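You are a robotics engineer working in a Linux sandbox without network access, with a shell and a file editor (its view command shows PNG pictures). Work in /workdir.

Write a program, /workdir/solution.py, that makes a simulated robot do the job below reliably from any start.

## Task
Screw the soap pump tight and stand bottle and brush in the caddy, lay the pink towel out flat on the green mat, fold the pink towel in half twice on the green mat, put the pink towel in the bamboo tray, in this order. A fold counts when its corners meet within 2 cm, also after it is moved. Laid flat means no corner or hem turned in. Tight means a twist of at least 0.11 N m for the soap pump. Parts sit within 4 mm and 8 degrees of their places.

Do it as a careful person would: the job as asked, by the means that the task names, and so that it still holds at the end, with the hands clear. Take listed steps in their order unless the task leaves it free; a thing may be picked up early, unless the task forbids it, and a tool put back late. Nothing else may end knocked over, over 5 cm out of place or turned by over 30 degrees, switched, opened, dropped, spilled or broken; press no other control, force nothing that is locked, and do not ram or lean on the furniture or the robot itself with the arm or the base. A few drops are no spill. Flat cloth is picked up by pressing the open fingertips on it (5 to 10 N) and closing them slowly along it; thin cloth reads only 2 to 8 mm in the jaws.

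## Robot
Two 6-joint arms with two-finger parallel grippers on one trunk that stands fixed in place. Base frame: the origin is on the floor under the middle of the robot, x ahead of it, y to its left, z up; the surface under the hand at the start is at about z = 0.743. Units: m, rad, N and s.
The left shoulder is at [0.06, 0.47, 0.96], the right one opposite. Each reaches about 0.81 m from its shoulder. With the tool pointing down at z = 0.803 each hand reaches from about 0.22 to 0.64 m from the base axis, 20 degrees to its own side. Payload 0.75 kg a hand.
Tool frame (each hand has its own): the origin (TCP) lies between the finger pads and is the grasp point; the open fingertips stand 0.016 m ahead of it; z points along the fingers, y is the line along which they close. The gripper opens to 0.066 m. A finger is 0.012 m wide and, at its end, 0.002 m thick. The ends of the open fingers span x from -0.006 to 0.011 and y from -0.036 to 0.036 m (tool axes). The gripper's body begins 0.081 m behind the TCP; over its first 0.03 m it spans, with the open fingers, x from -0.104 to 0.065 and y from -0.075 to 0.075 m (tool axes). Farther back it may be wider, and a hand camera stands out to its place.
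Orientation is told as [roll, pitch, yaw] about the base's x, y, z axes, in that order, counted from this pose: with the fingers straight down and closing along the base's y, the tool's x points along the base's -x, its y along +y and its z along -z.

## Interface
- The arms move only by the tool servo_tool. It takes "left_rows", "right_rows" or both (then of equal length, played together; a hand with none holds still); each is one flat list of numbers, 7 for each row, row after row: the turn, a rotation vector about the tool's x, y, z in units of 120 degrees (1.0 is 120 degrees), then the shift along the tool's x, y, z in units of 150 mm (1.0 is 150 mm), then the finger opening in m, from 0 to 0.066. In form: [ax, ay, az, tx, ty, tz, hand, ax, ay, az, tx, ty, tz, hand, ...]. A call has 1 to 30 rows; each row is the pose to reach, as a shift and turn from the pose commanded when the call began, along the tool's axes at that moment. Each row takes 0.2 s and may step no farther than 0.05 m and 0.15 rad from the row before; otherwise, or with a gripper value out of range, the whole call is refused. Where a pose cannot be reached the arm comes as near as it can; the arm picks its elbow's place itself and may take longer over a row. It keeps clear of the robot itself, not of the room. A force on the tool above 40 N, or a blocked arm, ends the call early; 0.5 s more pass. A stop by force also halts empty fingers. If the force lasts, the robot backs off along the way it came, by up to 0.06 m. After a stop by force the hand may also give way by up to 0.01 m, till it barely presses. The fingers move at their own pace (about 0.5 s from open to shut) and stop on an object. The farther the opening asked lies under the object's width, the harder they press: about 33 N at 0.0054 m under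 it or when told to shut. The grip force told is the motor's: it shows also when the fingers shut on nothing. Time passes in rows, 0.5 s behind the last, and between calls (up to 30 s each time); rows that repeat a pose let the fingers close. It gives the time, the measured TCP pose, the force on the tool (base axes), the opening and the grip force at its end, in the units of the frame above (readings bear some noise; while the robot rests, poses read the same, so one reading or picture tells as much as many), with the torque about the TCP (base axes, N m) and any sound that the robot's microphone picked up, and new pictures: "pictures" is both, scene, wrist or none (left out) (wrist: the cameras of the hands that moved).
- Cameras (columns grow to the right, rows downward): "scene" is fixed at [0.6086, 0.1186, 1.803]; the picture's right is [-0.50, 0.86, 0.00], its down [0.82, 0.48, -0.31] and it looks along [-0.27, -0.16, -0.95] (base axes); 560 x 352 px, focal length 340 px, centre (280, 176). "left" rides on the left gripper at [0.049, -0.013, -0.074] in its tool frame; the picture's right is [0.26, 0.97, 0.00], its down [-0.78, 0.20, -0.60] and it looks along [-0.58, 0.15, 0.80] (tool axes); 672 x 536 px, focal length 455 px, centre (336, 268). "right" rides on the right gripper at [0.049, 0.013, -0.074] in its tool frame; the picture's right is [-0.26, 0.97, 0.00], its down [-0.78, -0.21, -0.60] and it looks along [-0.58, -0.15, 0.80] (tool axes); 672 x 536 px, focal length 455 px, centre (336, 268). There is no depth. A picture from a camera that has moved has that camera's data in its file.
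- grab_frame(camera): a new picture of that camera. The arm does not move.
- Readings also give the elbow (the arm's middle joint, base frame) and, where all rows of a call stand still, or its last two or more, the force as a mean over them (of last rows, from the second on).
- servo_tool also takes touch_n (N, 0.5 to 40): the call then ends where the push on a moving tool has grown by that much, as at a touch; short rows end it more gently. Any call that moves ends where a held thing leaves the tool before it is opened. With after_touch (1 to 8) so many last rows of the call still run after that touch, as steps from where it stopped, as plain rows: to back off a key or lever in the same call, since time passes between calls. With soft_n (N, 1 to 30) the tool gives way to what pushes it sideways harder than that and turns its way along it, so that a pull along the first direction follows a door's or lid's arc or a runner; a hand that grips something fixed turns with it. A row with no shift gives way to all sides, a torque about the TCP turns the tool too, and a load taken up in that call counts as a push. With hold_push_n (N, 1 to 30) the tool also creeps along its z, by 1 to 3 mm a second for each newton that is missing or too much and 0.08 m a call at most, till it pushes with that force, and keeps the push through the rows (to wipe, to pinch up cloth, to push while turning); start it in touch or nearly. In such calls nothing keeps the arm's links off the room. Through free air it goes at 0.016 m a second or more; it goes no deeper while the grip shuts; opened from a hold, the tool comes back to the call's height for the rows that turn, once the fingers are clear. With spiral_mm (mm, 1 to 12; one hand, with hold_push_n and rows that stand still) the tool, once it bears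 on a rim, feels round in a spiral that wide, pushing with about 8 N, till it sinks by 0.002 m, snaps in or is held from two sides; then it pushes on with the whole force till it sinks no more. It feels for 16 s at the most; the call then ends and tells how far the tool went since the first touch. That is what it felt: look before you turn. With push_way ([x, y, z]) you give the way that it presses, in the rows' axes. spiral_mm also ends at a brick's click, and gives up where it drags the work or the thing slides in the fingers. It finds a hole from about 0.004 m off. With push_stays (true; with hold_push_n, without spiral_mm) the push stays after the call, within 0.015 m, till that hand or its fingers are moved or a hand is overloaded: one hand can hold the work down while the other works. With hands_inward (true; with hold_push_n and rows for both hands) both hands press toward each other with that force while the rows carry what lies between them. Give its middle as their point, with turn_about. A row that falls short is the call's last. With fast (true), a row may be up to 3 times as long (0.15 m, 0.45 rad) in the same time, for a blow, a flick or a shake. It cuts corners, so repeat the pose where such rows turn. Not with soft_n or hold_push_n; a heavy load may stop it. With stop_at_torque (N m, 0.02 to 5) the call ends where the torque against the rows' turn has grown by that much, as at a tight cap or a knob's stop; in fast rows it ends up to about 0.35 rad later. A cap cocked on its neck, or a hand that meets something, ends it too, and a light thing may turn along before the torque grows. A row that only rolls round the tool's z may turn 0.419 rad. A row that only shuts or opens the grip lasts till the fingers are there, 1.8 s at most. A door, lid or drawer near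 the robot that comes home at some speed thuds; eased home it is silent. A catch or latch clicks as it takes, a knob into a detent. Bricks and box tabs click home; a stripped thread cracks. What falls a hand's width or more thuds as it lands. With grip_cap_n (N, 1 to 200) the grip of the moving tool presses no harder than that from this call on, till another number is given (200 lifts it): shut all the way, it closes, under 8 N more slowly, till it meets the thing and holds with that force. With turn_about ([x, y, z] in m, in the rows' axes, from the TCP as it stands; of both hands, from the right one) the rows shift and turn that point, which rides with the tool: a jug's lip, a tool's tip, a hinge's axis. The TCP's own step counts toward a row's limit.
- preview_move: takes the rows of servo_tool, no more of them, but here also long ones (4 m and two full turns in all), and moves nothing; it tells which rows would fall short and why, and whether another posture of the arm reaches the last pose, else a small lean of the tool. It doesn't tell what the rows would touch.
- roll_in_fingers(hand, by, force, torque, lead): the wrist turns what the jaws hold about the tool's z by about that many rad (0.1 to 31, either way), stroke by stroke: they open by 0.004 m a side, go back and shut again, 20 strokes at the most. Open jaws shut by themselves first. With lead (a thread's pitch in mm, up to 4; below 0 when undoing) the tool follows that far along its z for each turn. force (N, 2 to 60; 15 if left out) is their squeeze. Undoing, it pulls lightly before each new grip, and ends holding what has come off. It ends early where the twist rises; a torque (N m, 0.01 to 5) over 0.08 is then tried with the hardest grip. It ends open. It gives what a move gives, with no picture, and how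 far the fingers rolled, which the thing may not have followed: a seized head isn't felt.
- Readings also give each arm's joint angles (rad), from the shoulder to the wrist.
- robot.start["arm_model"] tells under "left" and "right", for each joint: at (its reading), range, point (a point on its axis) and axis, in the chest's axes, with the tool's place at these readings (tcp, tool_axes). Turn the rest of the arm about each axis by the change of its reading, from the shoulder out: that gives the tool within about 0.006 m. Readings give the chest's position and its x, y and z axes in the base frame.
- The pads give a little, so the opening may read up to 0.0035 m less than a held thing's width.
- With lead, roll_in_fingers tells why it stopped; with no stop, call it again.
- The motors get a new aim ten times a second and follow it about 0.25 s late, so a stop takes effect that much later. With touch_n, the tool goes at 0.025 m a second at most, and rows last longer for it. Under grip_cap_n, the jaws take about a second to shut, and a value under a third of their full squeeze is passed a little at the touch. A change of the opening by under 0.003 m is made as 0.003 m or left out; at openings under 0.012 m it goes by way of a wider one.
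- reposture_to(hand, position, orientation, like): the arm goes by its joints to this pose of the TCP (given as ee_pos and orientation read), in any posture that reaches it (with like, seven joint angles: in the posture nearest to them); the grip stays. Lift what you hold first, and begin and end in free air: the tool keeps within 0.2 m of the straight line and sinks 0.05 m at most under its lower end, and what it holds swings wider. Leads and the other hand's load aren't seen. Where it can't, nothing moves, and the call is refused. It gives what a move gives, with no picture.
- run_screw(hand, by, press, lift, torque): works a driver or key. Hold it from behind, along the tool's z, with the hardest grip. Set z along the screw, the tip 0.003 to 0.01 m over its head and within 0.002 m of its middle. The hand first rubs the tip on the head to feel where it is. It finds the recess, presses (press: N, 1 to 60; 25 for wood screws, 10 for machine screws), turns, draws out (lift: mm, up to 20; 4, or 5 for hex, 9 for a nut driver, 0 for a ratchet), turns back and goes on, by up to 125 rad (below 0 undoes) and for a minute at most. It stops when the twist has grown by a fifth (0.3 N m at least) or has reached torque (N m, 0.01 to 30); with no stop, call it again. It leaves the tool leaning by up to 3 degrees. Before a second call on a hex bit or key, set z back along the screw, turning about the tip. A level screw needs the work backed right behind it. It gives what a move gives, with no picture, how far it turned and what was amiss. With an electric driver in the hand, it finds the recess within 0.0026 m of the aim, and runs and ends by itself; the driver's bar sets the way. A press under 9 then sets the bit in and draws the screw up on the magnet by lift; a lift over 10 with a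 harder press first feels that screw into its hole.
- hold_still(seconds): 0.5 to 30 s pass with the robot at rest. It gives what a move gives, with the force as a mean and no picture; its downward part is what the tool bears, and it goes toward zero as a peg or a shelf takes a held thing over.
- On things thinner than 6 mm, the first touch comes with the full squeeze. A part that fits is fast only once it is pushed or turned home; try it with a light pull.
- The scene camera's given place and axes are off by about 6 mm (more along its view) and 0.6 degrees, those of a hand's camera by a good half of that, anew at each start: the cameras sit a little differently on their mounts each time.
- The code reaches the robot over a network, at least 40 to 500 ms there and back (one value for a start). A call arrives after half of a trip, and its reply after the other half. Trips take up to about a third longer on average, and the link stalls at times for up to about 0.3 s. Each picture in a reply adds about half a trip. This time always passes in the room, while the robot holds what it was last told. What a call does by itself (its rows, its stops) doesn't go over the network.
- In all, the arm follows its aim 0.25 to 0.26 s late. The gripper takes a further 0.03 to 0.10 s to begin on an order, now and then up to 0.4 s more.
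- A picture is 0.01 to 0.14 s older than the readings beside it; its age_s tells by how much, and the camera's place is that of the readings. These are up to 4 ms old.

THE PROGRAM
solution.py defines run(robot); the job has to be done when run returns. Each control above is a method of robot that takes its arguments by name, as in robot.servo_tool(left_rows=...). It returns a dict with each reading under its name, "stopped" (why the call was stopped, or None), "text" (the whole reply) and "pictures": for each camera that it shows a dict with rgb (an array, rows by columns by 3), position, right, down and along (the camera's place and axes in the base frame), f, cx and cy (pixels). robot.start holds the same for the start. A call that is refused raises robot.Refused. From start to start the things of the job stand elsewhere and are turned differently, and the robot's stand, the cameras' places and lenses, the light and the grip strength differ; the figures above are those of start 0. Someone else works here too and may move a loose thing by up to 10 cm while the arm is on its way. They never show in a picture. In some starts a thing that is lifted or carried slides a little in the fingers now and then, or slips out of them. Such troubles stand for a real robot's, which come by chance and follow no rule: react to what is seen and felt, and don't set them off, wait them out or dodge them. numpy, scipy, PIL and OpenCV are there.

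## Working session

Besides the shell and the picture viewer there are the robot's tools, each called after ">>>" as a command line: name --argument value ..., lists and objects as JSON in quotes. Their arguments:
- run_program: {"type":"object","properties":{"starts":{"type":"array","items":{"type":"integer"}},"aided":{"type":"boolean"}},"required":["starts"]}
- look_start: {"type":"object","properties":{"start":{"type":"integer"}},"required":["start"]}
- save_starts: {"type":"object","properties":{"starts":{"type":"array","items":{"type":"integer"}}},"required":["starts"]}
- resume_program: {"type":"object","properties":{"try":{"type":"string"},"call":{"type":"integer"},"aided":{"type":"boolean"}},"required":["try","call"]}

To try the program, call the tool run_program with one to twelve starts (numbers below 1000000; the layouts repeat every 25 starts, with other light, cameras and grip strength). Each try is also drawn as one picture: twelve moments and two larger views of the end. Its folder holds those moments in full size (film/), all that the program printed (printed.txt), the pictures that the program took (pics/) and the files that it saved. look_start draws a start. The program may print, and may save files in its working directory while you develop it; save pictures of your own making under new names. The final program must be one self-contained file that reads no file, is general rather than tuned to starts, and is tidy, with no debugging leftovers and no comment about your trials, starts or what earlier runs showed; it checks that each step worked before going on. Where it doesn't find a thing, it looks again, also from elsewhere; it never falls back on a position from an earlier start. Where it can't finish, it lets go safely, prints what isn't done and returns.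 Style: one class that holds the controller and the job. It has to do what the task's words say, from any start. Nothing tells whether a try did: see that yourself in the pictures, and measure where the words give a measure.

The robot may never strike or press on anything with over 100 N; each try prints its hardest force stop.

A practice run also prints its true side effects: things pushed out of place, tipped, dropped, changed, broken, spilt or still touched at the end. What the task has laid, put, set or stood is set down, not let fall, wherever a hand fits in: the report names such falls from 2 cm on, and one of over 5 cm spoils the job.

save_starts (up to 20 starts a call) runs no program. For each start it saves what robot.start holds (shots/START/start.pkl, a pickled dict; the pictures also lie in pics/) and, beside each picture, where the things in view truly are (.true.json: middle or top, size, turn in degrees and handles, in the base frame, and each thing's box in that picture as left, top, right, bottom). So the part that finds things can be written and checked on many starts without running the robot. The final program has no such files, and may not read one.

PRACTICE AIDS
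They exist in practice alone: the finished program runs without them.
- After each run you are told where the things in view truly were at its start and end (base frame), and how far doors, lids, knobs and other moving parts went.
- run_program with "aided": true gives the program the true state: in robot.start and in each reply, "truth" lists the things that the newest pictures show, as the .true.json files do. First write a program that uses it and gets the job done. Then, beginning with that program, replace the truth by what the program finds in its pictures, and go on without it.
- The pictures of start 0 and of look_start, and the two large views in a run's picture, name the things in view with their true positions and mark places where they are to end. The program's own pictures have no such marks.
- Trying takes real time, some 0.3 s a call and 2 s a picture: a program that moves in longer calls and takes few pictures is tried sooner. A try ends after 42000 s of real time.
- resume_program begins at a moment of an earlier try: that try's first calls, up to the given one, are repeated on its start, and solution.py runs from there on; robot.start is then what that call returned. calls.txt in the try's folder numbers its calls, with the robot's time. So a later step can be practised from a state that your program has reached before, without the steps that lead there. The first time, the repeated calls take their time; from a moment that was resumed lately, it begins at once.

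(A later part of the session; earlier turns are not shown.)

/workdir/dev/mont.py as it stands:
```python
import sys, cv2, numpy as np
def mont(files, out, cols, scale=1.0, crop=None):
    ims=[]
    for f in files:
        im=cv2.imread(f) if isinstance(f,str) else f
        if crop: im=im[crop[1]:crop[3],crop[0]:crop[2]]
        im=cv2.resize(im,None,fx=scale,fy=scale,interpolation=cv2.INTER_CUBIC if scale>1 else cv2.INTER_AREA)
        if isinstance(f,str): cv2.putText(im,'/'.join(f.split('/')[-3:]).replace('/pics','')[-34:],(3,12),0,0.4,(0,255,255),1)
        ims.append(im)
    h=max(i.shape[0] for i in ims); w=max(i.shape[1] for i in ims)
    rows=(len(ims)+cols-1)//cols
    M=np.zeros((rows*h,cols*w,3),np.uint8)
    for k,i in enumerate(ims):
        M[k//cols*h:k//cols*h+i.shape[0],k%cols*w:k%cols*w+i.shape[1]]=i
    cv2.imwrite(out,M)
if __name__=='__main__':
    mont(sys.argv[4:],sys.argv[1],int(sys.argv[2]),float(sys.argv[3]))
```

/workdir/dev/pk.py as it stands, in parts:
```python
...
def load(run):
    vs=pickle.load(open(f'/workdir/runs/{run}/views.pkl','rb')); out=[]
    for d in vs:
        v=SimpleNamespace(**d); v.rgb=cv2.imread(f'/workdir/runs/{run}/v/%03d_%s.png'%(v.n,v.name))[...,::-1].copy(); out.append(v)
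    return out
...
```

```bash
cd /workdir/dev; cat src/b_things.py; cat src/c_cloth.py
```

```text
# ---------------------------------------------------------------- the small things in pictures

def lathed(*rings, middle=(0.0, 0.0)):
    """Points of a convex round body, from rings of (radius, height) in millimetres."""
    around = np.array([level(angle) for angle in np.linspace(0, 2 * np.pi, 24, endpoint=False)])
    return np.vstack([radius * around + [*middle, height] for radius, height in rings]) / 1000


def rounded_box(half_x, half_y, radius, bottom, top, x=0.0):
    return np.vstack([lathed((radius, bottom), (radius, top), middle=(x + i * (half_x - radius), k * (half_y - radius)))
                      for i in (-1, 1) for k in (-1, 1)])


def black(bright, red, blue):
    neutral = (np.abs(red) < 0.14) & (np.abs(red + blue - 0.04) < 0.2)
    return [neutral & (bright < limit) for limit in (0.3, 0.4, 0.5, 0.62, 0.76, 0.92)]


def slate(bright, red, blue):
    neutral = (np.abs(red) < 0.16) & (np.abs(red + blue - 0.06) < 0.18)
    return [neutral & (bright * np.exp(4 * (red - blue)) < limit) for limit in (0.36, 0.45, 0.55, 0.66, 0.78, 0.92)]


def amber(bright, red, blue):
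    return [(red - blue > 2 * limit) & (red > limit) & (blue < -0.03) & (bright < 0.9) for limit in (0.13, 0.2, 0.28)]


def wooden(bright, red, blue):
    return [(red - blue > limit) & (red > 0.08) & (red < 0.34) & (red + blue < 0) & (bright > 0.45) for limit in (0.3, 0.42)]


def resting(height, tilt, roll, count, period=2 * np.pi):
    """The poses in which a thing can rest on the table, turned in so many steps."""
    return [(height * UP, about_z(period * k / count) @ about_y(tilt) @ about_z(roll)) for k in range(count)]


# A shape: its convex parts, how its colour stands out, its resting poses and the columns (middle, radius) that hold it.
BOTTLE = SimpleNamespace(
    name="soap bottle", width=0.049, parts=[lathed((25, 69), (24.4, 77), (22.3, 85), (17.2, 90), (12, 94)), lathed((10, 90), (10, 108))],
    bulk=[lathed((26, 0), (26, 85), (12, 108))],
    masks=amber, contrast=[1, 0, -1], poses=resting(0, 0, 0, 1), columns=[([0, 0, 0.082], 0.026)])
BRUSH = SimpleNamespace(
    name="brush", width=0.029, parts=[lathed((18.5, 22), (18.5, 34)), lathed((8, 36), (13.5, 48), (15, 56), (13.4, 62), (7, 66))],
    bulk=[lathed((20, 0), (20, 34))],
    masks=wooden, contrast=[1, 0, -1], poses=resting(0, 0, 0, 1), columns=[([0, 0, 0.047], 0.02)])
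PUMP = SimpleNamespace(
    name="soap pump", width=0.031, parts=[lathed((15.7, 0), (15.7, 17), (13.5, 21)), lathed((4.5, 20), (4.5, 36)),
                             lathed((9.7, 33.7), (9.7, 42.8)), rounded_box(13.4, 3, 1, 36.8, 41.8, 13.4)],
    masks=black, contrast=[0, -1, 0], columns=[([0, 0, 0.012], 0.02), ([0.012, 0, 0.035], 0.016)],
    poses=resting(0, 0, 0, 12) + resting(0.0195, 1.79, 1.32, 18) + resting(0.0195, 1.79, -1.32, 18))
CADDY = SimpleNamespace(
    name="caddy", parts=[rounded_box(68, 34, 12, 0, 34)], masks=slate, contrast=[-2.2, 0, 1.2],
    holes=[lathed((26, 33.5), middle=(30, 0)), lathed((20, 33.5), middle=(-36, 0))],
    poses=resting(0, 0, 0, 15, np.pi), columns=[([x, 0, -0.004], 0.04) for x in (-0.036, 0, 0.036)])
SHAPES = {shape.name: shape for shape in (CADDY, BOTTLE, BRUSH, PUMP)}
HOLES = {BOTTLE.name: np.array([0.030, 0, 0.034]), BRUSH.name: np.array([-0.036, 0, 0.034])}
ON_TABLE = np.array([0.008, 0.008, 0.0008, 0.003, 0.003, 0.2])


def placed(pose, points):
    return pose[0] + points @ pose[1].T


def in_frame(frame, pose):
    return (pose[0] - frame[0]) @ frame[1], frame[1].T @ pose[1]


def compose(frame, pose):
    return placed(frame, pose[0]), frame[1] @ pose[1]


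def alike(first, second, distance, angle):
    return norm(first[0] - second[0]) < distance and norm(turn_of(first[1].T @ second[1])) < angle


def gripper_points(opening):
    """Points on the fingers, the body and the camera of a gripper (tool axes)."""
    fingers = [[x, side * (opening / 2 + y), TIP - h] for h in np.arange(0, 0.095, 0.012) for side in (1, -1)
               for x in (-0.003 - 0.37 * h, 0.009 + 0.2 * h) for y in (0, 0.002 + 0.42 * h)]
    body = [[x, y, z] for x in np.linspace(-0.104, 0.065, 8) for y in np.linspace(-0.075, 0.075, 7) for z in (-0.081, -0.13)]
    return np.array(fingers + body + [[x, y, -0.062] for x in (0.04, 0.065) for y in (-0.03, 0, 0.03)])


def hulls(view, parts):
    """For each convex part, the points that make its outline in a picture, and their pixels."""
    for part in parts:
        pixels = project(view, part).astype(np.float32)
        order = cv2.convexHull(pixels, returnPoints=False)[:, 0]
        yield part[order], pixels[order]


def silhouette(view, parts):
    mask = np.zeros(view.rgb.shape[:2], np.uint8)
    for _, pixels in hulls(view, parts):
        cv2.fillConvexPoly(mask, np.int32(np.clip(pixels, -2000, 2000) * 8), 1, shift=3)
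    return mask > 0


def contour(view, parts):
    """Points along the outline of a body, and the outward direction of each in the picture."""
    shapes, points, normals = list(hulls(view, parts)), [], []
    for corners, pixels in shapes:
        corners, pixels = np.vstack([corners, corners[:1]]), np.vstack([pixels, pixels[:1]])
        steps = np.diff(pixels, axis=0)
        marks = np.r_[0, np.cumsum(norm(steps))]
        along = np.arange(0.5, marks[-1], max(2.5, marks[-1] / 120))
        edge = np.searchsorted(marks, along) - 1
        spots = corners[edge] + (corners[edge + 1] - corners[edge]) * ((along - marks[edge]) / norm(steps)[edge])[:, None]
        outward = unit(steps[edge])[:, ::-1] * [1, -1]
        free = [all(cv2.pointPolygonTest(hull, tuple(pixel), False) < 0 for _, hull in shapes)
                for pixel in project(view, spots) + 2 * outward]
        points.append(spots[free])
        normals.append(outward[free])
    return np.vstack(points), np.vstack(normals)


def fit_outline(view, shape, pose, spread, hidden=False, reach=0.008):
    """Moves a shape's pose until its outline lies on the edges in a picture.

    Returns the pose and the share of the visible outline that met an edge."""
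    image = np.log(cv2.GaussianBlur(view.rgb.astype(np.float32), (0, 0), 0.8) + 8) @ np.float32(shape.contrast)
    hidden = (finger_mask(view) | hidden).astype(np.float32)
    middle = np.vstack(shape.parts).mean(0)
    centre, axes, change = placed(pose, middle), pose[1], np.zeros(6)

    def moved(x):
        turned = turn(x[3:]) @ axes
        return centre + x[:3] - turned @ middle, turned

    for reach in np.maximum(np.array([reach, reach / 2, 0.002, 0.001]) * view.f / norm(centre - view.position), 2):
        groups = [shape.parts] + [[hole] for hole in getattr(shape, "holes", [])]
        points, normals = map(np.vstack, zip(*(contour(view, [placed(pose, part) for part in group]) for group in groups)))
        pixels, steps = project(view, points), np.arange(-reach - 1, reach + 1.1, 0.5)
        across = pixels[:, None] + normals[:, None] * steps[:, None]
        fall = -(np.gradient(sample(image, across), axis=1) * (sample(hidden, across) == 0))[:, 1:-1]
        visible = within(image, pixels, 4) & (sample(hidden, pixels) == 0)
        good = visible & (fall.max(1) > 0.015)
        found = pixels + normals * (steps[1] + 0.5 * peak_places(fall))[:, None]
        local = (points - pose[0]) @ pose[1]

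        def misfit(x):
            return np.sum((project(view, placed(moved(x), local)) - found) * normals, 1)[good]

        def robust(x):
            values = 3 * misfit(x) / reach
            return np.r_[5 * x / spread, np.sign(values) * reach / 3 * np.sqrt(np.log1p(values ** 2))]

        change = least_squares(robust, change, x_scale=spread, max_nfev=12).x
        pose = moved(change)
    return pose, np.sum(np.abs(misfit(change)) < reach) / max(visible.sum(), 0.3 * len(points))


def ground_height(mat, point):
    return MAT_Z if np.all(np.abs(((point - at_height(mat, 0)) @ about_z(mat[2]))[:2]) < MAT_HALF) else TABLE_Z


def centroid(mask):
    moments = cv2.moments(mask.view(np.uint8), True)
    return np.array([moments["m10"], moments["m01"]]) / max(moments["m00"], 1)


def match_blob(view, shape, blob, visible, mat):
    """The resting poses that put a thing's silhouette on a blob, each after its overlap with it."""
    middle, pixel, area = np.vstack(shape.parts).mean(0), centroid(blob), np.count_nonzero(blob)
    options = []
    for origin, axes in shape.poses:
        height = placed((origin, axes), middle)[2]
        height += ground_height(mat, on_plane(view, pixel, TABLE_Z + height))
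        spot = on_plane(view, pixel, height)
        drawn = silhouette(view, [placed((spot - axes @ middle, axes), part) for part in shape.parts]) & visible
        if not (0.2 < spot[0] < 0.84 and -0.27 < spot[1] < 0.62 and 0.4 < np.count_nonzero(drawn) / area < 2.5):
            break
        pose = on_plane(view, 2 * pixel - centroid(drawn), height) - axes @ middle, axes
        drawn = silhouette(view, [placed(pose, part) for part in shape.parts]) & visible
        options.append((np.count_nonzero(drawn & blob) / np.count_nonzero(drawn | blob), pose))
    return options


def find(view, shape, mat, hidden=False):
    """The pose of a thing that rests on the table in a picture, or None."""
    visible, options = ~(finger_mask(view) | hidden), []
    bright, red, blue = colours(view.rgb, view.white, 0.7)
    for mask in shape.masks(bright, red, blue):
        for blob in blobs(opened(mask & visible, 3 if view.name == "scene" else 5), 25)[:12]:
            blob = silhouette_of(blob)
            if shape is not BOTTLE or np.median(red[blob]) > 0.3:
                options += match_blob(view, shape, blob, visible, mat)
    ranked, options = sorted(options, key=lambda option: -option[0]), []
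    for overlap, pose in ranked:
        if overlap > 0.55 and len(options) < 4 and not any(alike(pose, other, 0.004, 0.4) for _, other in options):
            options.append((overlap, pose))
    if shape is CADDY:
        options += [(overlap, (pose[0], pose[1] @ about_z(np.pi))) for overlap, pose in options]
    fits = [(overlap, *fit_outline(view, shape, pose, ON_TABLE, hidden)) for overlap, pose in options]
    _, pose, quality = max(fits, key=lambda fit: fit[0] + 2 * fit[2], default=(0, None, 0))
    return pose if quality > 0.6 else None


def silhouette_of(blob):
    return cv2.fillPoly(np.zeros(blob.shape, np.uint8), [np.int32(outline(blob))], 1) > 0



# ---------------------------------------------------------------- the towel in pictures

def finger_mask(view):
    """The part of a hand camera's picture that its own fingers hide."""
    mask = np.zeros(view.rgb.shape[:2], np.uint8)
    if view.name != "scene":
        for edges in finger_edges(view.opening).reshape(2, 3, 2, 3):
            ends = project(view.mount, edges)
            far = ends[:, 0] + 2000 * unit(ends[:, 1] - ends[:, 0])
            cv2.fillConvexPoly(mask, cv2.convexHull(np.int32([ends[0, 0], ends[2, 0], far[0], far[2]])), 1)
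    return cv2.dilate(mask, np.ones((13, 13), np.uint8)) > 0


def pink_mask(view):
    bright, red, blue = colours(view.rgb, view.white)
    pink = (red > 0.12) & (red + blue > 0.14) & (blue > -0.12) & (bright * np.expm1(red) > 0.05)
    return (opened(pink, 3) > 0) & ~finger_mask(view)


def cell_places(cells):
    return np.asarray(cells, float)[..., ::-1] * CELL + GRID[0, 0, :2]


def cloth_map(views, z):
    """Two maps of the table: where the towel is, and where it surely is not. Later views overrule earlier ones."""
    cloth, bare = np.zeros((2,) + GRID.shape[:2], bool)
    for view in views:
        pixels = project(view, GRID + z * UP)
        pink = pink_mask(view)
        bright = colours(view.rgb, view.white)[0]
        clear = ((green_mask(view.rgb) > 0) | (bright > 0.5)) & ~finger_mask(view)
        known = cv2.morphologyEx((clear | pink).astype(np.uint8), cv2.MORPH_CLOSE, np.ones((7, 7), np.uint8))
        known = within(pink, pixels) & (sample(known.astype(np.float32), pixels) > 0.99)
        pink = sample(pink.astype(np.float32), pixels) > 0.5
        cloth, bare = np.where(known, pink, cloth), np.where(known, ~pink, bare)
    parts = blobs(cloth, 150)
    if not parts:
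        raise Failure("the towel is not in view")
    return binary_fill_holes(parts[0]), bare


def cloth_tip(cloth, direction, near=None):
    """The point of the cloth that lies farthest in a direction, and the way from it into the cloth."""
    points = GRID[cloth]
    if near is not None:
        points = points[norm(points[:, :2] - near[:2]) < 0.06]
    if len(points) < 50:
        raise Failure("the towel's corner is not in view")
    for _ in range(2):
        tip = points[np.argsort(points @ direction)[-3:]].mean(0)
        direction = unit(tip - points[norm(points - tip) < 0.035].mean(0))
        points = points[norm(points - tip) < 0.05]
    return tip, -direction
```

```bash
cd /workdir/runs; for s in 0 1 2; do echo "== $s"; cut -c1-260 016_start$s/log.txt | head -60; done
```

```text
== 0
[  7.7] mat [ 0.3759 -0.0052 -0.0003]
[  7.7]   see caddy [318.8, 336.7, 740.0] tilt 0 err [-4.2, 0.7, -0.0] q 0.00 
[  7.7]   see soap bottle [477.5, 388.3, 740.0] tilt 0 err [-3.5, -0.7, 0.0] q 0.00 
[  7.7]   see brush [434.5, 317.6, 740.0] tilt 0 err [-4.5, 1.6, 0.0] q 0.00 
[  7.7]   see soap pump [313.9, 418.3, 759.5] tilt 103 err [-4.0, 0.6, 0.5] q 0.00 
[ 11.8]   see caddy [319.4, 336.5, 740.1] tilt 0 err [-3.6, 0.5, 0.1] q 0.00 
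[ 14.5]   see soap bottle [474.7, 388.1, 740.0] tilt 0 err [-6.3, -0.9, -0.0] q 0.00 
[ 18.1]   see soap bottle [477.8, 388.4, 740.0] tilt 0 err [-3.2, -0.6, -0.0] q 0.69 
[ 20.0]   see soap bottle [477.5, 388.1, 739.7] tilt 0 err [-3.6, -0.9, -0.3] q 0.76 
[ 24.1]   see soap bottle [476.1, 387.9, 742.5] tilt 0 err [-4.9, -1.1, 2.5] q 0.70 
[ 29.0] grip soap bottle 48.4 [ 1.8  0.2 56.1]
[ 31.8] left 24 at [497.3 339.2 876.9] err [176.5 340.7  65.2] F [4.5, -0.9, 1.4] w 9.8 stopped in row 5 (left hand): the held thing left the tool; the commanded pose is now the measured one
[ 31.8] FAIL the soap bottle slipped from the fingers
== 1
[  6.5] mat [ 0.3783 -0.0034  0.0046]
[  6.5]   see caddy [292.9, 328.4, 740.0] tilt 0 err [-3.1, 2.4, -0.0] q 0.00 
[  6.5]   see soap bottle [641.7, 305.5, 740.0] tilt 0 err [-1.3, 1.5, -0.0] q 0.00 
[  6.5]   see brush [381.0, 437.7, 740.0] tilt 0 err [-3.0, 2.7, 0.0] q 0.00 
[  6.5]   see soap pump [545.6, 304.4, 759.5] tilt 103 err [-0.7, 1.6, 0.5] q 0.00 
[  9.8]   see caddy [293.2, 327.4, 739.8] tilt 0 err [-2.8, 1.4, -0.2] q 0.00 
[ 12.6]   see soap bottle [640.8, 306.5, 740.0] tilt 0 err [-2.2, 2.5, -0.0] q 0.00 
[ 15.2]   see soap bottle [640.8, 306.4, 740.5] tilt 0 err [-2.2, 2.4, 0.5] q 0.90 
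[ 16.3]   see soap bottle [639.5, 307.7, 741.5] tilt 0 err [-3.5, 3.7, 1.5] q 0.85 
[ 19.1]   see soap bottle [639.9, 307.2, 742.3] tilt 0 err [-3.0, 3.2, 2.3] q 0.79 
[ 24.3] grip soap bottle 47.5 [10.1  0.  58.6]
[ 34.2]   true ('ottle', [322, -6, 797], 38.0, 0) F [0.4, -0.2, -6.5] T [-0.29, -0.18, -0.04]
[ 38.2]   see soap pump [544.8, 306.3, 759.5] tilt 103 err [-2.5, 1.0, 0.5] q 0.00 
[ 45.0]   see soap pump [544.3, 307.0, 759.6] tilt 103 err [-2.8, 2.2, 0.6] q 0.97 
[ 46.0]   see soap pump [544.4, 306.8, 759.4] tilt 103 err [-2.7, 1.9, 0.4] q 0.98 
[ 48.6]   see soap pump [544.9, 307.3, 760.2] tilt 103 err [-2.3, 2.3, 1.1] q 0.98 
[ 53.7] grip soap pump 30.8 [13.  -0.5  3.5]
[ 73.9]   see soap pump [328.9, 194.4, 762.5] tilt 103 err [-1.9, 0.3, 0.5] q 0.00 
[ 78.9]   see soap pump [328.4, 195.5, 763.0] tilt 103 err [-2.5, 1.3, 1.0] q 0.91 
[ 84.7] grip soap pump 31.0 [12.8  0.3 12.8]
[ 86.7] left 13 at [391.4 141.5 763.2] err [-57.4  30.5 -26.7] F [-8.4, 7.8, 2.6] w 28.8 stopped in row 8 (left hand): the force on the tool passed its limit at 43 N (the readings are from after the stop); the commanded pose is now the measured one
[ 98.2]   see soap pump [436.2, 122.5, 762.5] tilt 103 err [-2.2, 1.0, -0.5] q 0.00 
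[ 98.2]   true (' pump', [457, 111, 757], 1.0, 105) F [-11.7, 10.4, -4.1] T [-0.21, -0.2, 0.07]
[103.3]   see soap pump [435.6, 122.9, 762.7] tilt 103 err [-2.8, 1.4, -0.3] q 0.90 
[104.3]   see soap pump [435.7, 123.1, 762.7] tilt 103 err [-2.7, 1.6, -0.3] q 0.85 
[107.0]   see soap pump [436.2, 123.3, 762.8] tilt 103 err [-2.2, 1.8, -0.3] q 0.96 
[111.8] grip soap pump 19.4 [ 1.   0.1 20.4]
[118.6]   see soap pump [431.8, 126.3, 762.5] tilt 103 err [-3.1, 0.7, 0.5] q 0.00 
[123.1]   see soap pump [431.8, 127.0, 762.4] tilt 103 err [-3.1, 1.5, 0.4] q 0.90 
[124.1]   see soap pump [431.8, 127.4, 762.2] tilt 103 err [-3.1, 1.9, 0.2] q 0.87 
[126.7]   see soap pump [432.2, 127.1, 762.5] tilt 103 err [-2.6, 1.6, 0.5] q 0.93 
[131.5] grip soap pump 19.6 [-0.7  0.9 19.7]
[138.1]   see soap pump [426.5, 131.4, 762.5] tilt 103 err [-2.9, 0.9, 0.5] q 0.00 
[142.6]   see soap pump [426.3, 132.0, 762.5] tilt 103 err [-3.1, 1.5, 0.5] q 0.88 
[143.6]   see soap pump [426.7, 132.2, 762.4] tilt 103 err [-2.7, 1.7, 0.4] q 0.88 
[146.2]   see soap pump [426.6, 132.3, 762.6] tilt 103 err [-2.7, 1.9, 0.6] q 0.96 
[152.6] grip soap pump 19.6 [-0.2  1.1 21.2]
[159.0]   see soap pump [424.8, 132.8, 762.5] tilt 103 err [-3.1, 1.6, -0.6] q 0.00 
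[163.5]   see soap pump [424.7, 133.2, 762.6] tilt 103 err [-3.2, 2.1, -0.4] q 0.94 
[164.5]   see soap pump [424.8, 133.4, 762.7] tilt 103 err [-3.0, 2.4, -0.3] q 0.87 
[167.2]   see soap pump [425.1, 133.2, 762.9] tilt 103 err [-2.7, 2.2, -0.1] q 0.96 
[172.1] grip soap pump 19.6 [ 1.1  0.4 19.8]
[178.4]   see soap pump [419.7, 136.0, 762.5] tilt 103 err [-2.8, 1.0, 0.5] q 0.00 
[182.8]   see soap pump [419.4, 136.8, 762.5] tilt 103 err [-3.0, 2.0, 0.5] q 0.92 
[183.8]   see soap pump [419.3, 136.9, 762.4] tilt 103 err [-3.2, 2.0, 0.4] q 0.86 
[186.4]   see soap pump [419.6, 136.7, 762.4] tilt 103 err [-2.8, 2.0, 0.4] q 0.93 
[194.4] grip soap pump 19.6 [-0.4 -0.5 22.8]
[200.6]   see soap pump [417.3, 136.8, 762.5] tilt 103 err [-2.8, 1.3, 0.5] q 0.00 
[204.7]   see soap pump [417.5, 137.3, 762.5] tilt 103 err [-2.6, 1.6, 0.5] q 0.93 
[205.8]   see soap pump [417.2, 138.2, 762.4] tilt 103 err [-2.9, 2.5, 0.4] q 0.88 
[208.3]   see soap pump [417.4, 137.5, 762.3] tilt 103 err [-2.7, 1.9, 0.3] q 0.99 
[215.7] grip soap pump 19.6 [ 0.  -0.2 22.2]
[221.9]   see soap pump [413.1, 138.7, 762.5] tilt 103 err [-2.9, 1.2, 0.5] q 0.00 
[226.2]   see soap pump [413.0, 139.7, 762.4] tilt 103 err [-2.9, 2.1, 0.4] q 0.93 
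[227.2]   see soap pump [413.2, 139.6, 762.3] tilt 103 err [-2.8, 2.1, 0.3] q 0.90 
[229.8]   see soap pump [413.4, 139.5, 762.3] tilt 103 err [-2.5, 1.9, 0.3] q 1.00 
[234.6] grip soap pump 19.4 [-0.1  0.  21.2]
[241.7]   see soap pump [407.2, 141.0, 762.5] tilt 103 err [-2.6, 0.7, 0.5] q 0.00 
[245.8]   see soap pump [407.0, 142.3, 762.4] tilt 103 err [-2.8, 1.9, 0.4] q 0.94 
[246.8]   see soap pump [407.0, 142.6, 762.3] tilt 103 err [-2.8, 2.2, 0.3] q 0.88 
== 2
[  7.8] mat [ 0.3832 -0.0024  0.0121]
[  7.8]   see caddy [318.8, 329.9, 740.0] tilt 0 err [0.8, 2.9, 0.0] q 0.00 
[  7.8]   see soap bottle [473.2, 314.9, 740.0] tilt 0 err [2.2, 3.9, -0.0] q 0.00 
[  7.8]   see brush [373.5, 420.2, 740.0] tilt 0 err [0.5, 4.2, 0.0] q 0.00 
[  7.8]   see soap pump [557.6, 339.7, 759.5] tilt 103 err [2.0, 6.1, 0.5] q 0.00 
[ 11.5]   see caddy [317.6, 329.6, 739.9] tilt 0 err [-0.4, 2.6, -0.1] q 0.00 
[ 13.8]   see soap bottle [468.5, 314.8, 740.0] tilt 0 err [-2.5, 3.8, -0.0] q 0.00 
[ 17.1]   see soap bottle [473.5, 313.7, 739.8] tilt 0 err [2.5, 2.7, -0.2] q 0.73 
[ 18.8]   see soap bottle [472.8, 314.1, 739.8] tilt 0 err [1.8, 3.1, -0.2] q 0.58 
[ 22.4]   see soap bottle [470.9, 314.3, 741.1] tilt 0 err [-0.1, 3.3, 1.1] q 0.70 
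[ 31.2] grip soap bottle 47.6 [ 1.6 -0.3 57. ]
[ 42.4]   true ('ottle', [316, -1, 797], -140.0, 0) F [-0.2, 0.4, -5.8] T [-0.26, -0.14, 0.03]
[ 47.5]   see soap pump [559.5, 339.1, 759.4] tilt 103 err [1.5, 4.6, 0.4] q 0.00 
[ 52.6]   see soap pump [558.2, 338.4, 759.8] tilt 103 err [-0.0, 3.8, 0.8] q 0.93 
[ 54.3]   see soap pump [556.4, 339.6, 759.8] tilt 103 err [-1.7, 5.1, 0.8] q 1.00 
[ 57.6]   see soap pump [557.4, 339.3, 761.2] tilt 103 err [-0.5, 4.8, 2.3] q 0.94 
[ 63.8] grip soap pump 30.8 [14.  -0.7  2.1]
[ 77.7]   see soap pump [329.5, 193.9, 762.5] tilt 103 err [1.8, 0.9, 0.5] q 0.00 
[ 83.9]   see soap pump [328.7, 194.3, 764.0] tilt 103 err [1.0, 1.2, 2.0] q 0.89 
[ 89.2] grip soap pump 30.8 [15.  -0.6 12.6]
[ 91.6] left 13 at [395.9 139.9 763.8] err [-54.   30.  -27.8] F [-7.2, 6.9, 1.3] w 29.0 stopped in row 8 (left hand): the force on the tool passed its limit at 46 N (the readings are from after the stop); the commanded pose is now the measured one
[107.4]   see soap pump [438.3, 120.0, 762.5] tilt 103 err [2.0, 2.7, -0.5] q 0.00 
[107.4]   true (' pump', [455, 107, 757], 2.0, 105) F [-11.9, 9.2, -4.3] T [-0.16, -0.28, 0.01]
[113.8]   see soap pump [437.6, 119.5, 762.9] tilt 103 err [1.3, 2.0, -0.1] q 0.90 
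[115.4]   see soap pump [437.5, 120.5, 763.2] tilt 103 err [1.2, 3.2, 0.2] q 0.88 
[119.1]   see soap pump [438.0, 120.1, 763.6] tilt 103 err [1.7, 2.7, 0.6] q 0.93 
[125.0] grip soap pump 19.2 [ 0.7 -0.7 21.4]
[133.4]   see soap pump [431.5, 126.8, 762.5] tilt 103 err [3.3, 2.6, 0.5] q 0.00 
[139.1]   see soap pump [430.0, 126.8, 762.8] tilt 103 err [1.7, 2.4, 0.8] q 0.85 
[140.7]   see soap pump [430.1, 127.4, 763.1] tilt 103 err [1.8, 3.1, 1.1] q 0.91 
[144.3]   see soap pump [430.6, 127.3, 763.5] tilt 103 err [2.3, 3.1, 1.5] q 0.97 
[154.6] grip soap pump 19.2 [ 0.7 -1.1 23.5]
[162.7]   see soap pump [425.6, 131.2, 762.5] tilt 103 err [1.9, 2.0, -0.5] q 0.00 
[168.3]   see soap pump [424.5, 131.1, 762.9] tilt 103 err [0.8, 1.9, -0.1] q 0.90 
[169.9]   see soap pump [425.7, 132.0, 763.3] tilt 103 err [1.9, 2.7, 0.3] q 0.93 
[173.4]   see soap pump [425.2, 131.4, 764.1] tilt 103 err [1.5, 2.3, 1.1] q 0.93 
[179.1] grip soap pump 19.6 [-0.6  0.9 19.5]
[187.4]   see soap pump [419.8, 135.3, 762.5] tilt 103 err [1.7, 2.5, -0.5] q 0.00 
[192.8]   see soap pump [419.0, 135.6, 762.8] tilt 103 err [0.9, 2.7, -0.2] q 0.91 
[194.3]   see soap pump [419.3, 135.5, 763.3] tilt 103 err [1.2, 2.7, 0.3] q 0.88 
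[197.8]   see soap pump [419.5, 135.4, 763.9] tilt 103 err [1.4, 2.7, 0.9] q 0.94 
[204.6] grip soap pump 19.2 [-0.8  0.4 20.2]
[212.8]   see soap pump [417.8, 137.9, 762.5] tilt 103 err [1.9, 1.8, 0.5] q 0.00 
[218.1]   see soap pump [416.6, 137.7, 762.8] tilt 103 err [0.8, 1.6, 0.8] q 0.91 
[219.8]   see soap pump [417.2, 138.2, 763.0] tilt 103 err [1.4, 2.2, 1.0] q 0.92 
[223.4]   see soap pump [417.0, 138.4, 763.5] tilt 103 err [1.3, 2.5, 1.5] q 0.97 
[232.4] grip soap pump 19.6 [-1.3 -0.6 22.8]
[239.8]   see soap pump [413.5, 137.8, 762.5] tilt 103 err [1.1, 1.2, -0.5] q 0.00 
[245.2]   see soap pump [412.8, 137.9, 762.8] tilt 103 err [0.3, 1.2, -0.2] q 0.92 
[246.8]   see soap pump [413.3, 139.5, 763.1] tilt 103 err [0.9, 2.7, 0.1] q 0.88 
[250.2]   see soap pump [413.5, 138.8, 763.7] tilt 103 err [1.1, 2.1, 0.7] q 0.96 
[259.3] grip soap pump 19.6 [-0.4  1.1 20.4]
[267.0]   see soap pump [410.1, 140.0, 762.5] tilt 103 err [1.1, 2.3, -0.5] q 0.00 
[272.1]   see soap pump [409.9, 139.8, 762.9] tilt 103 err [0.9, 1.9, -0.1] q 0.95 
[273.7]   see soap pump [409.7, 140.8, 763.4] tilt 103 err [0.7, 2.9, 0.4] q 0.94 
[277.2]   see soap pump [410.1, 140.6, 764.4] tilt 103 err [1.1, 2.6, 1.4] q 0.95 
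[287.3] grip soap pump 19.6 [-1.8  2.1 17.8]
[295.6]   see soap pump [407.4, 141.0, 762.5] tilt 103 err [1.7, 1.8, 0.5] q 0.00 
[300.8]   see soap pump [406.8, 141.3, 762.8] tilt 103 err [1.1, 2.1, 0.7] q 0.93 
[302.4]   see soap pump [406.6, 141.7, 762.9] tilt 103 err [0.9, 2.6, 0.8] q 0.87 
```

```bash
cd /workdir/runs; for s in 11 36; do echo "== $s"; cut -c1-330 016_start$s/log.txt | tail -n +6 | head -90; done; grep -n "stopped" 016_start9/log.txt | cut -c1-250
```

```text
== 11
[ 10.2]   see caddy [279.9, 328.4, 739.9] tilt 0 err [-1.1, -1.6, -0.1] q 0.00 
[ 12.1]   see soap bottle [434.8, 313.8, 740.0] tilt 0 err [-2.2, -1.2, 0.0] q 0.00 
[ 14.6]   see soap bottle [435.5, 314.0, 740.3] tilt 0 err [-1.5, -1.0, 0.3] q 0.76 
[ 15.7]   see soap bottle [435.1, 314.3, 740.4] tilt 0 err [-1.9, -0.7, 0.4] q 0.77 
[ 18.6]   see soap bottle [435.4, 314.1, 740.0] tilt 0 err [-1.6, -0.9, -0.0] q 0.70 
[ 24.6] grip soap bottle 47.7 [ 2.5  0.5 60.8]
[ 34.6]   true ('ottle', [323, -1, 797], 15.0, 0) F [-0.5, 1.0, -6.7] T [-0.22, -0.08, -0.03]
[ 39.2]   see soap pump [416.8, 431.2, 740.0] tilt 0 err [-1.1, -1.4, 0.5] q 0.00 
[ 42.9]   see soap pump [416.3, 432.8, 740.3] tilt 0 err [-1.1, -0.6, 0.8] q 0.95 
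[ 44.1]   see soap pump [416.1, 432.5, 740.5] tilt 0 err [-0.9, -1.3, 1.0] q 0.83 
[ 46.8]   see soap pump [416.5, 432.5, 740.9] tilt 0 err [-0.5, -1.2, 1.4] q 0.94 
[ 50.8] grip soap pump 30.7 [-0.8  0.1 19.7]
[ 57.3]   see soap bottle [322.5, -5.5, 746.6] tilt 1 err [-1.2, -3.6, 3.6] q 0.52 moved [-0.0, -1.3, 0.1]
[ 58.9]   see soap bottle [323.1, -4.5, 746.5] tilt 1 err [-0.5, -2.6, 3.5] q 0.39 moved [0.6, -0.4, 0.0]
[ 58.9] FAIL the soap bottle is not where it was
== 36
[ 11.4]   see caddy [279.9, 328.4, 739.9] tilt 0 err [-1.1, -1.6, -0.1] q 0.00 
[ 13.5]   see soap bottle [432.9, 313.2, 740.0] tilt 0 err [-4.1, -1.8, -0.0] q 0.00 
[ 16.5]   see soap bottle [434.6, 313.5, 740.3] tilt 0 err [-2.4, -1.5, 0.3] q 0.77 
[ 17.9]   see soap bottle [434.6, 313.4, 740.5] tilt 0 err [-2.4, -1.6, 0.5] q 0.80 
[ 21.5]   see soap bottle [435.1, 313.4, 740.0] tilt 0 err [-1.9, -1.5, 0.0] q 0.76 
[ 26.9] grip soap bottle 47.5 [ 1.9  0.3 59.8]
[ 40.8]   true ('ottle', [323, 2, 797], 17.0, 0) F [-1.3, 1.5, -6.4] T [-0.25, -0.05, -0.03]
[ 48.6]   see soap pump [415.0, 431.7, 740.0] tilt 0 err [-2.8, -1.0, 0.5] q 0.00 
[ 53.1]   see soap pump [416.5, 431.6, 740.2] tilt 0 err [-1.3, -0.9, 0.7] q 0.92 
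[ 54.4]   see soap pump [415.6, 431.6, 740.4] tilt 0 err [-2.3, -1.0, 0.9] q 0.96 
[ 57.8]   see soap pump [416.0, 431.6, 740.4] tilt 0 err [-1.8, -1.0, 0.9] q 0.99 
[ 64.8] grip soap pump 31.8 [ 0.8  0.1 21.5]
[ 71.5]   see soap bottle [325.6, 7.4, 751.1] tilt 1 err [2.3, 6.1, 8.1] q 0.54 moved [4.9, 9.2, -0.2]
[ 73.7]   see soap bottle [323.7, 4.1, 750.9] tilt 1 err [0.3, 2.7, 7.9] q 0.44 moved [3.0, 5.8, -0.3]
[ 79.6] right at [-0.6  0.  -0.9] [2.9, 2.0, -0.8]
[ 88.7]   see soap pump [300.1, 11.1, 888.1] tilt 0 err [-2.6, 0.9, 3.6] q 0.98 moved [-0.9, 0.4, -0.8]
[ 88.7]   see soap bottle [320.3, 0.2, 751.3] tilt 1 err [-3.0, -0.1, 8.2] q 0.84 moved [-0.4, 2.0, 0.0]
[ 90.1]   see soap pump [317.5, 5.1, 870.9] tilt 1 err [-3.1, -0.2, 4.5] q 1.00 moved [-1.0, 0.4, -0.7]
[ 90.1]   see soap bottle [320.4, -0.5, 751.2] tilt 1 err [-2.9, -0.8, 8.2] q 0.81 moved [0.1, -0.7, -0.0]
[ 97.5] settled [-0.4 -0.3 -0.3]
[ 97.5]   true (' pump', [317, 5, 880], -122.0, 1) ('ottle', [323, 1, 797], 17.0, 0) F [-9.8, 16.5, -2.4] T [-0.17, -0.18, 0.04]
[ 99.6] left 6 at [320.1   3.  877.2] err [-0.3  2.4  8.4] F [-1.5, 4.9, -1.1] w 31.8 stopped in row 4 (left hand): the force on the tool changed by as much as was asked; the commanded pose now lies on the row's line, as far along as the tool got
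[100.8] left 3 at [320.    4.1 878.7] err [-0.5  3.5  9.9] F [4.8, -8.9, 1.9] w 31.8 stopped in row 2 (left hand): the force on the tool changed by as much as was asked; the commanded pose now lies on the row's line, as far along as the tool got
[100.8] sunk 2.0
[100.8]   true (' pump', [317, 9, 874], -122.0, 1) ('ottle', [323, 1, 797], 17.0, 0) F [4.8, -8.9, 1.9] T [0.23, 0.08, 0.03]
[106.5] spiral 11.1 left joints allow a turn about the tool's z of: [3.491, -2.443] | the left tool went since the first touch: [0.0029, -0.0025, -0.0065] | stopped in row 3 (left hand): it sank and bears again, or is held from two sides; the commanded pose is now the measured one
[106.5]   true (' pump', [319, 9, 872], -131.0, 3) ('ottle', [323, 1, 797], 17.0, 0) F [3.2, -6.9, 3.1] T [-0.04, 0.08, 0.01]
[106.5] state on time 106.5
[110.3] roll 3.13 z [325.9   2.1 869.7] w 31.0 F [5.9, -8.0, 3.0] T [0.16, 0.02, 0.05]   
[110.3]   true (' pump', [335, -3, 873], 48.0, 3) ('ottle', [323, 1, 797], 17.0, 0) F [5.9, -8.0, 3.0] T [0.16, 0.02, 0.05]
[115.1] roll -3.12 z [324.6   2.5 869.4] w 66.0 F [4.2, -4.4, 0.6] T [0.14, 0.08, 0.01]   
[127.0] roll 3.14 z [324.7  -0.2 869.4] w 0.0 F [0.0, 1.3, -0.2] T [0.04, 0.1, 0.01] stopped in row 13 (left hand): the held thing left the tool; the commanded pose is now the measured one  
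[127.0]   true (' pump', [375, 1, 764], 130.0, 180) ('ottle', [318, 5, 799], 18.0, 5) F [0.0, 1.3, -0.2] T [0.04, 0.1, 0.01]
[127.0] taken
[141.7]   true (' pump', [375, 1, 764], 130.0, 180) ('ottle', [319, 0, 797], 18.0, 0) F [5.5, -10.8, -0.6] T [0.2, 0.04, -0.05]
[148.8]   see soap pump [323.9, 1.4, 848.0] tilt 0 err [-49.2, 5.6, 105.5] q 0.27 
[148.8]   see soap bottle [315.4, -2.0, 751.3] tilt 1 err [-3.9, -1.3, 8.3] q 1.00 
[154.0]   see soap pump [324.1, 4.7, 847.5] tilt 0 err [-49.7, 9.1, 105.0] q 0.21 
[159.7]   see soap bottle [314.2, 348.5, 803.8] tilt 0 err [-4.7, 348.3, 60.8] q 0.01 moved [-0.0, 0.5, -0.3]
[159.7]   see caddy [278.7, 327.6, 739.8] tilt 0 err [-2.3, -2.4, -0.2] q 0.98 moved [-1.1, -0.8, -0.1]
[161.1]   see soap bottle [308.0, 322.2, 787.9] tilt 0 err [-10.9, 322.2, 44.9] q 0.00 moved [0.0, 0.0, 0.0]
[161.1]   see caddy [278.5, 328.9, 739.7] tilt 0 err [-2.5, -1.1, -0.3] q 0.95 moved [-0.3, 1.4, -0.1]
[165.4] settled [-0.4  0.4 -0.6]
[165.4]   true ('ottle', [319, 0, 797], 18.0, 0) ('caddy', [281, 330, 757], -104.0, 0) F [1.3, 0.2, -5.4] T [0.07, 0.22, 0.01]
[167.2] left 12 at [306.5 320.8 894.3] err [-0.9 -0.  33.5] F [-2.8, 1.3, -3.5] w 65.8 stopped in row 2 (left hand): the force on the tool changed by as much as was asked; the commanded pose now lies on the row's line, as far along as the tool got
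[170.7] sunk 33.1
[170.7]   true ('ottle', [319, 0, 797], 18.0, 0) ('caddy', [281, 330, 757], -104.0, 0) F [2.5, -1.3, 5.0] T [0.1, 0.26, 0.03]
[174.8]   true ('ottle', [319, 0, 797], 18.0, 0) ('caddy', [281, 330, 757], -104.0, 0) (' pump', [375, 1, 764], 130.0, 180) F [-1.0, -0.8, -7.9] T [-0.12, -0.19, 0.03]
[180.6]   see brush [518.8, 414.6, 740.0] tilt 0 err [-1.2, -2.4, 0.0] q 0.00 
[184.0]   see brush [519.2, 415.6, 740.6] tilt 0 err [-0.8, -1.4, 0.6] q 0.94 
[185.5]   see brush [517.7, 415.6, 741.3] tilt 0 err [-2.2, -1.4, 1.3] q 0.97 
[188.7]   see brush [518.0, 415.6, 742.4] tilt 0 err [-2.0, -1.4, 2.4] q 0.98 
[193.1] grip brush 28.5 [14.9 -0.8 58.6]
[199.5]   see brush [219.7, 345.9, 795.7] tilt 0 err [-2.4, -1.2, 1.7] q 0.90 moved [-1.2, -0.3, -2.1]
[199.5]   see caddy [279.6, 328.1, 739.7] tilt 0 err [-1.4, -1.9, -0.3] q 0.21 moved [1.1, -0.9, -0.1]
[201.0]   see brush [240.3, 338.3, 782.8] tilt 0 err [-3.6, -0.6, 1.8] q 0.95 moved [-1.1, -0.3, -2.2]
[201.0]   see caddy [278.4, 328.4, 739.6] tilt 0 err [-2.6, -1.6, -0.4] q 0.21 moved [-0.0, -0.5, -0.1]
[210.5] settled [-1.3 -0.3 -0.8]
[210.5]   true ('brush', [243, 339, 806], 5.0, 3) ('caddy', [281, 330, 757], -104.0, 0) F [-0.4, -1.2, 6.2] T [0.13, 0.1, -0.01]
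[212.4] left 12 at [244.7 338.6 831. ] err [-0.8  1.5 27.8] F [2.8, -1.9, -8.6] w 28.5 stopped in row 4 (left hand): the force on the tool changed by as much as was asked; the commanded pose now lies on the row's line, as far along as the tool got
[215.1] left 10 at [247.1 335.  813.9] err [ 1.6 -2.1 10.8] F [1.9, -2.4, -3.8] w 28.5 stopped in row 9 (left hand): the force on the tool changed by as much as was asked; the commanded pose now lies on the row's line, as far along as the tool got
[215.1] sunk 20.2
[215.1]   true ('brush', [246, 337, 783], 4.0, 1) ('caddy', [281, 329, 757], -104.0, 0) F [1.9, -2.4, -3.8] T [-0.16, -0.25, -0.04]
[218.9]   true ('brush', [246, 338, 783], 5.0, 0) ('caddy', [281, 329, 757], -104.0, 0) F [0.3, -0.6, -9.2] T [-0.15, -0.17, -0.04]
21:[ 95.1] left 13 at [406.2 135.3 761.5] err [-43.7  25.4 -29. ] F [-6.8, 7.7, 1.0] w 28.8 stopped in row 9 (left hand): the force on the tool passed its limit at 40 N (the readings are from after the stop); the commanded pose is now the measured on
```

```bash
cd /workdir/runs; ls 016_start36/v | tr '\n' ' '; python3 - <<'E'
import pickle
for d in pickle.load(open('/workdir/runs/016_start36/views.pkl','rb')): print(d['n'],d['name'],d['t'],end=' | ')
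E
python3 ../dev/mont.py /tmp/a.png 3 0.62 016_start36/v/0{12,13,14,15,16,17,18,19,20}_*.png
```

```text
000_scene.png 001_left.png 002_left.png 003_left.png 004_left.png 005_left.png 006_left.png 007_left.png 008_left.png 009_left.png 010_left.png 011_right.png 012_right.png 013_left.png 014_left.png 015_left.png 016_left.png 017_left.png 018_left.png 019_left.png 020_left.png 021_left.png 022_left.png 023_left.png 024_left.png 025_left.png 026_left.png 027_left.png 028_left.png 029_left.png 030_left.png 031_left.png 032_left.png 033_left.png 034_left.png 035_left.png 036_left.png 0 scene 7.6 | 1 left 11.4 | 2 left 13.5 | 3 left 16.5 | 4 left 17.9 | 5 left 21.5 | 6 left 40.8 | 7 left 48.6 | 8 left 53.1 | 9 left 54.4 | 10 left 57.8 | 11 right 71.5 | 12 right 73.7 | 13 left 88.7 | 14 left 90.1 | 15 left 97.5 | 16 left 100.8 | 17 left 106.5 | 18 left 110.3 | 19 left 127.0 | 20 left 141.7 | 21 left 148.8 | 22 left 154.0 | 23 left 159.7 | 24 left 161.1 | 25 left 165.4 | 26 left 170.7 | 27 left 174.8 | 28 left 180.6 | 29 left 184.0 | 30 left 185.5 | 31 left 188.7 | 32 left 199.5 | 33 left 201.0 | 34 left 210.5 | 35 left 215.1 | 36 left 218.9 | 
```

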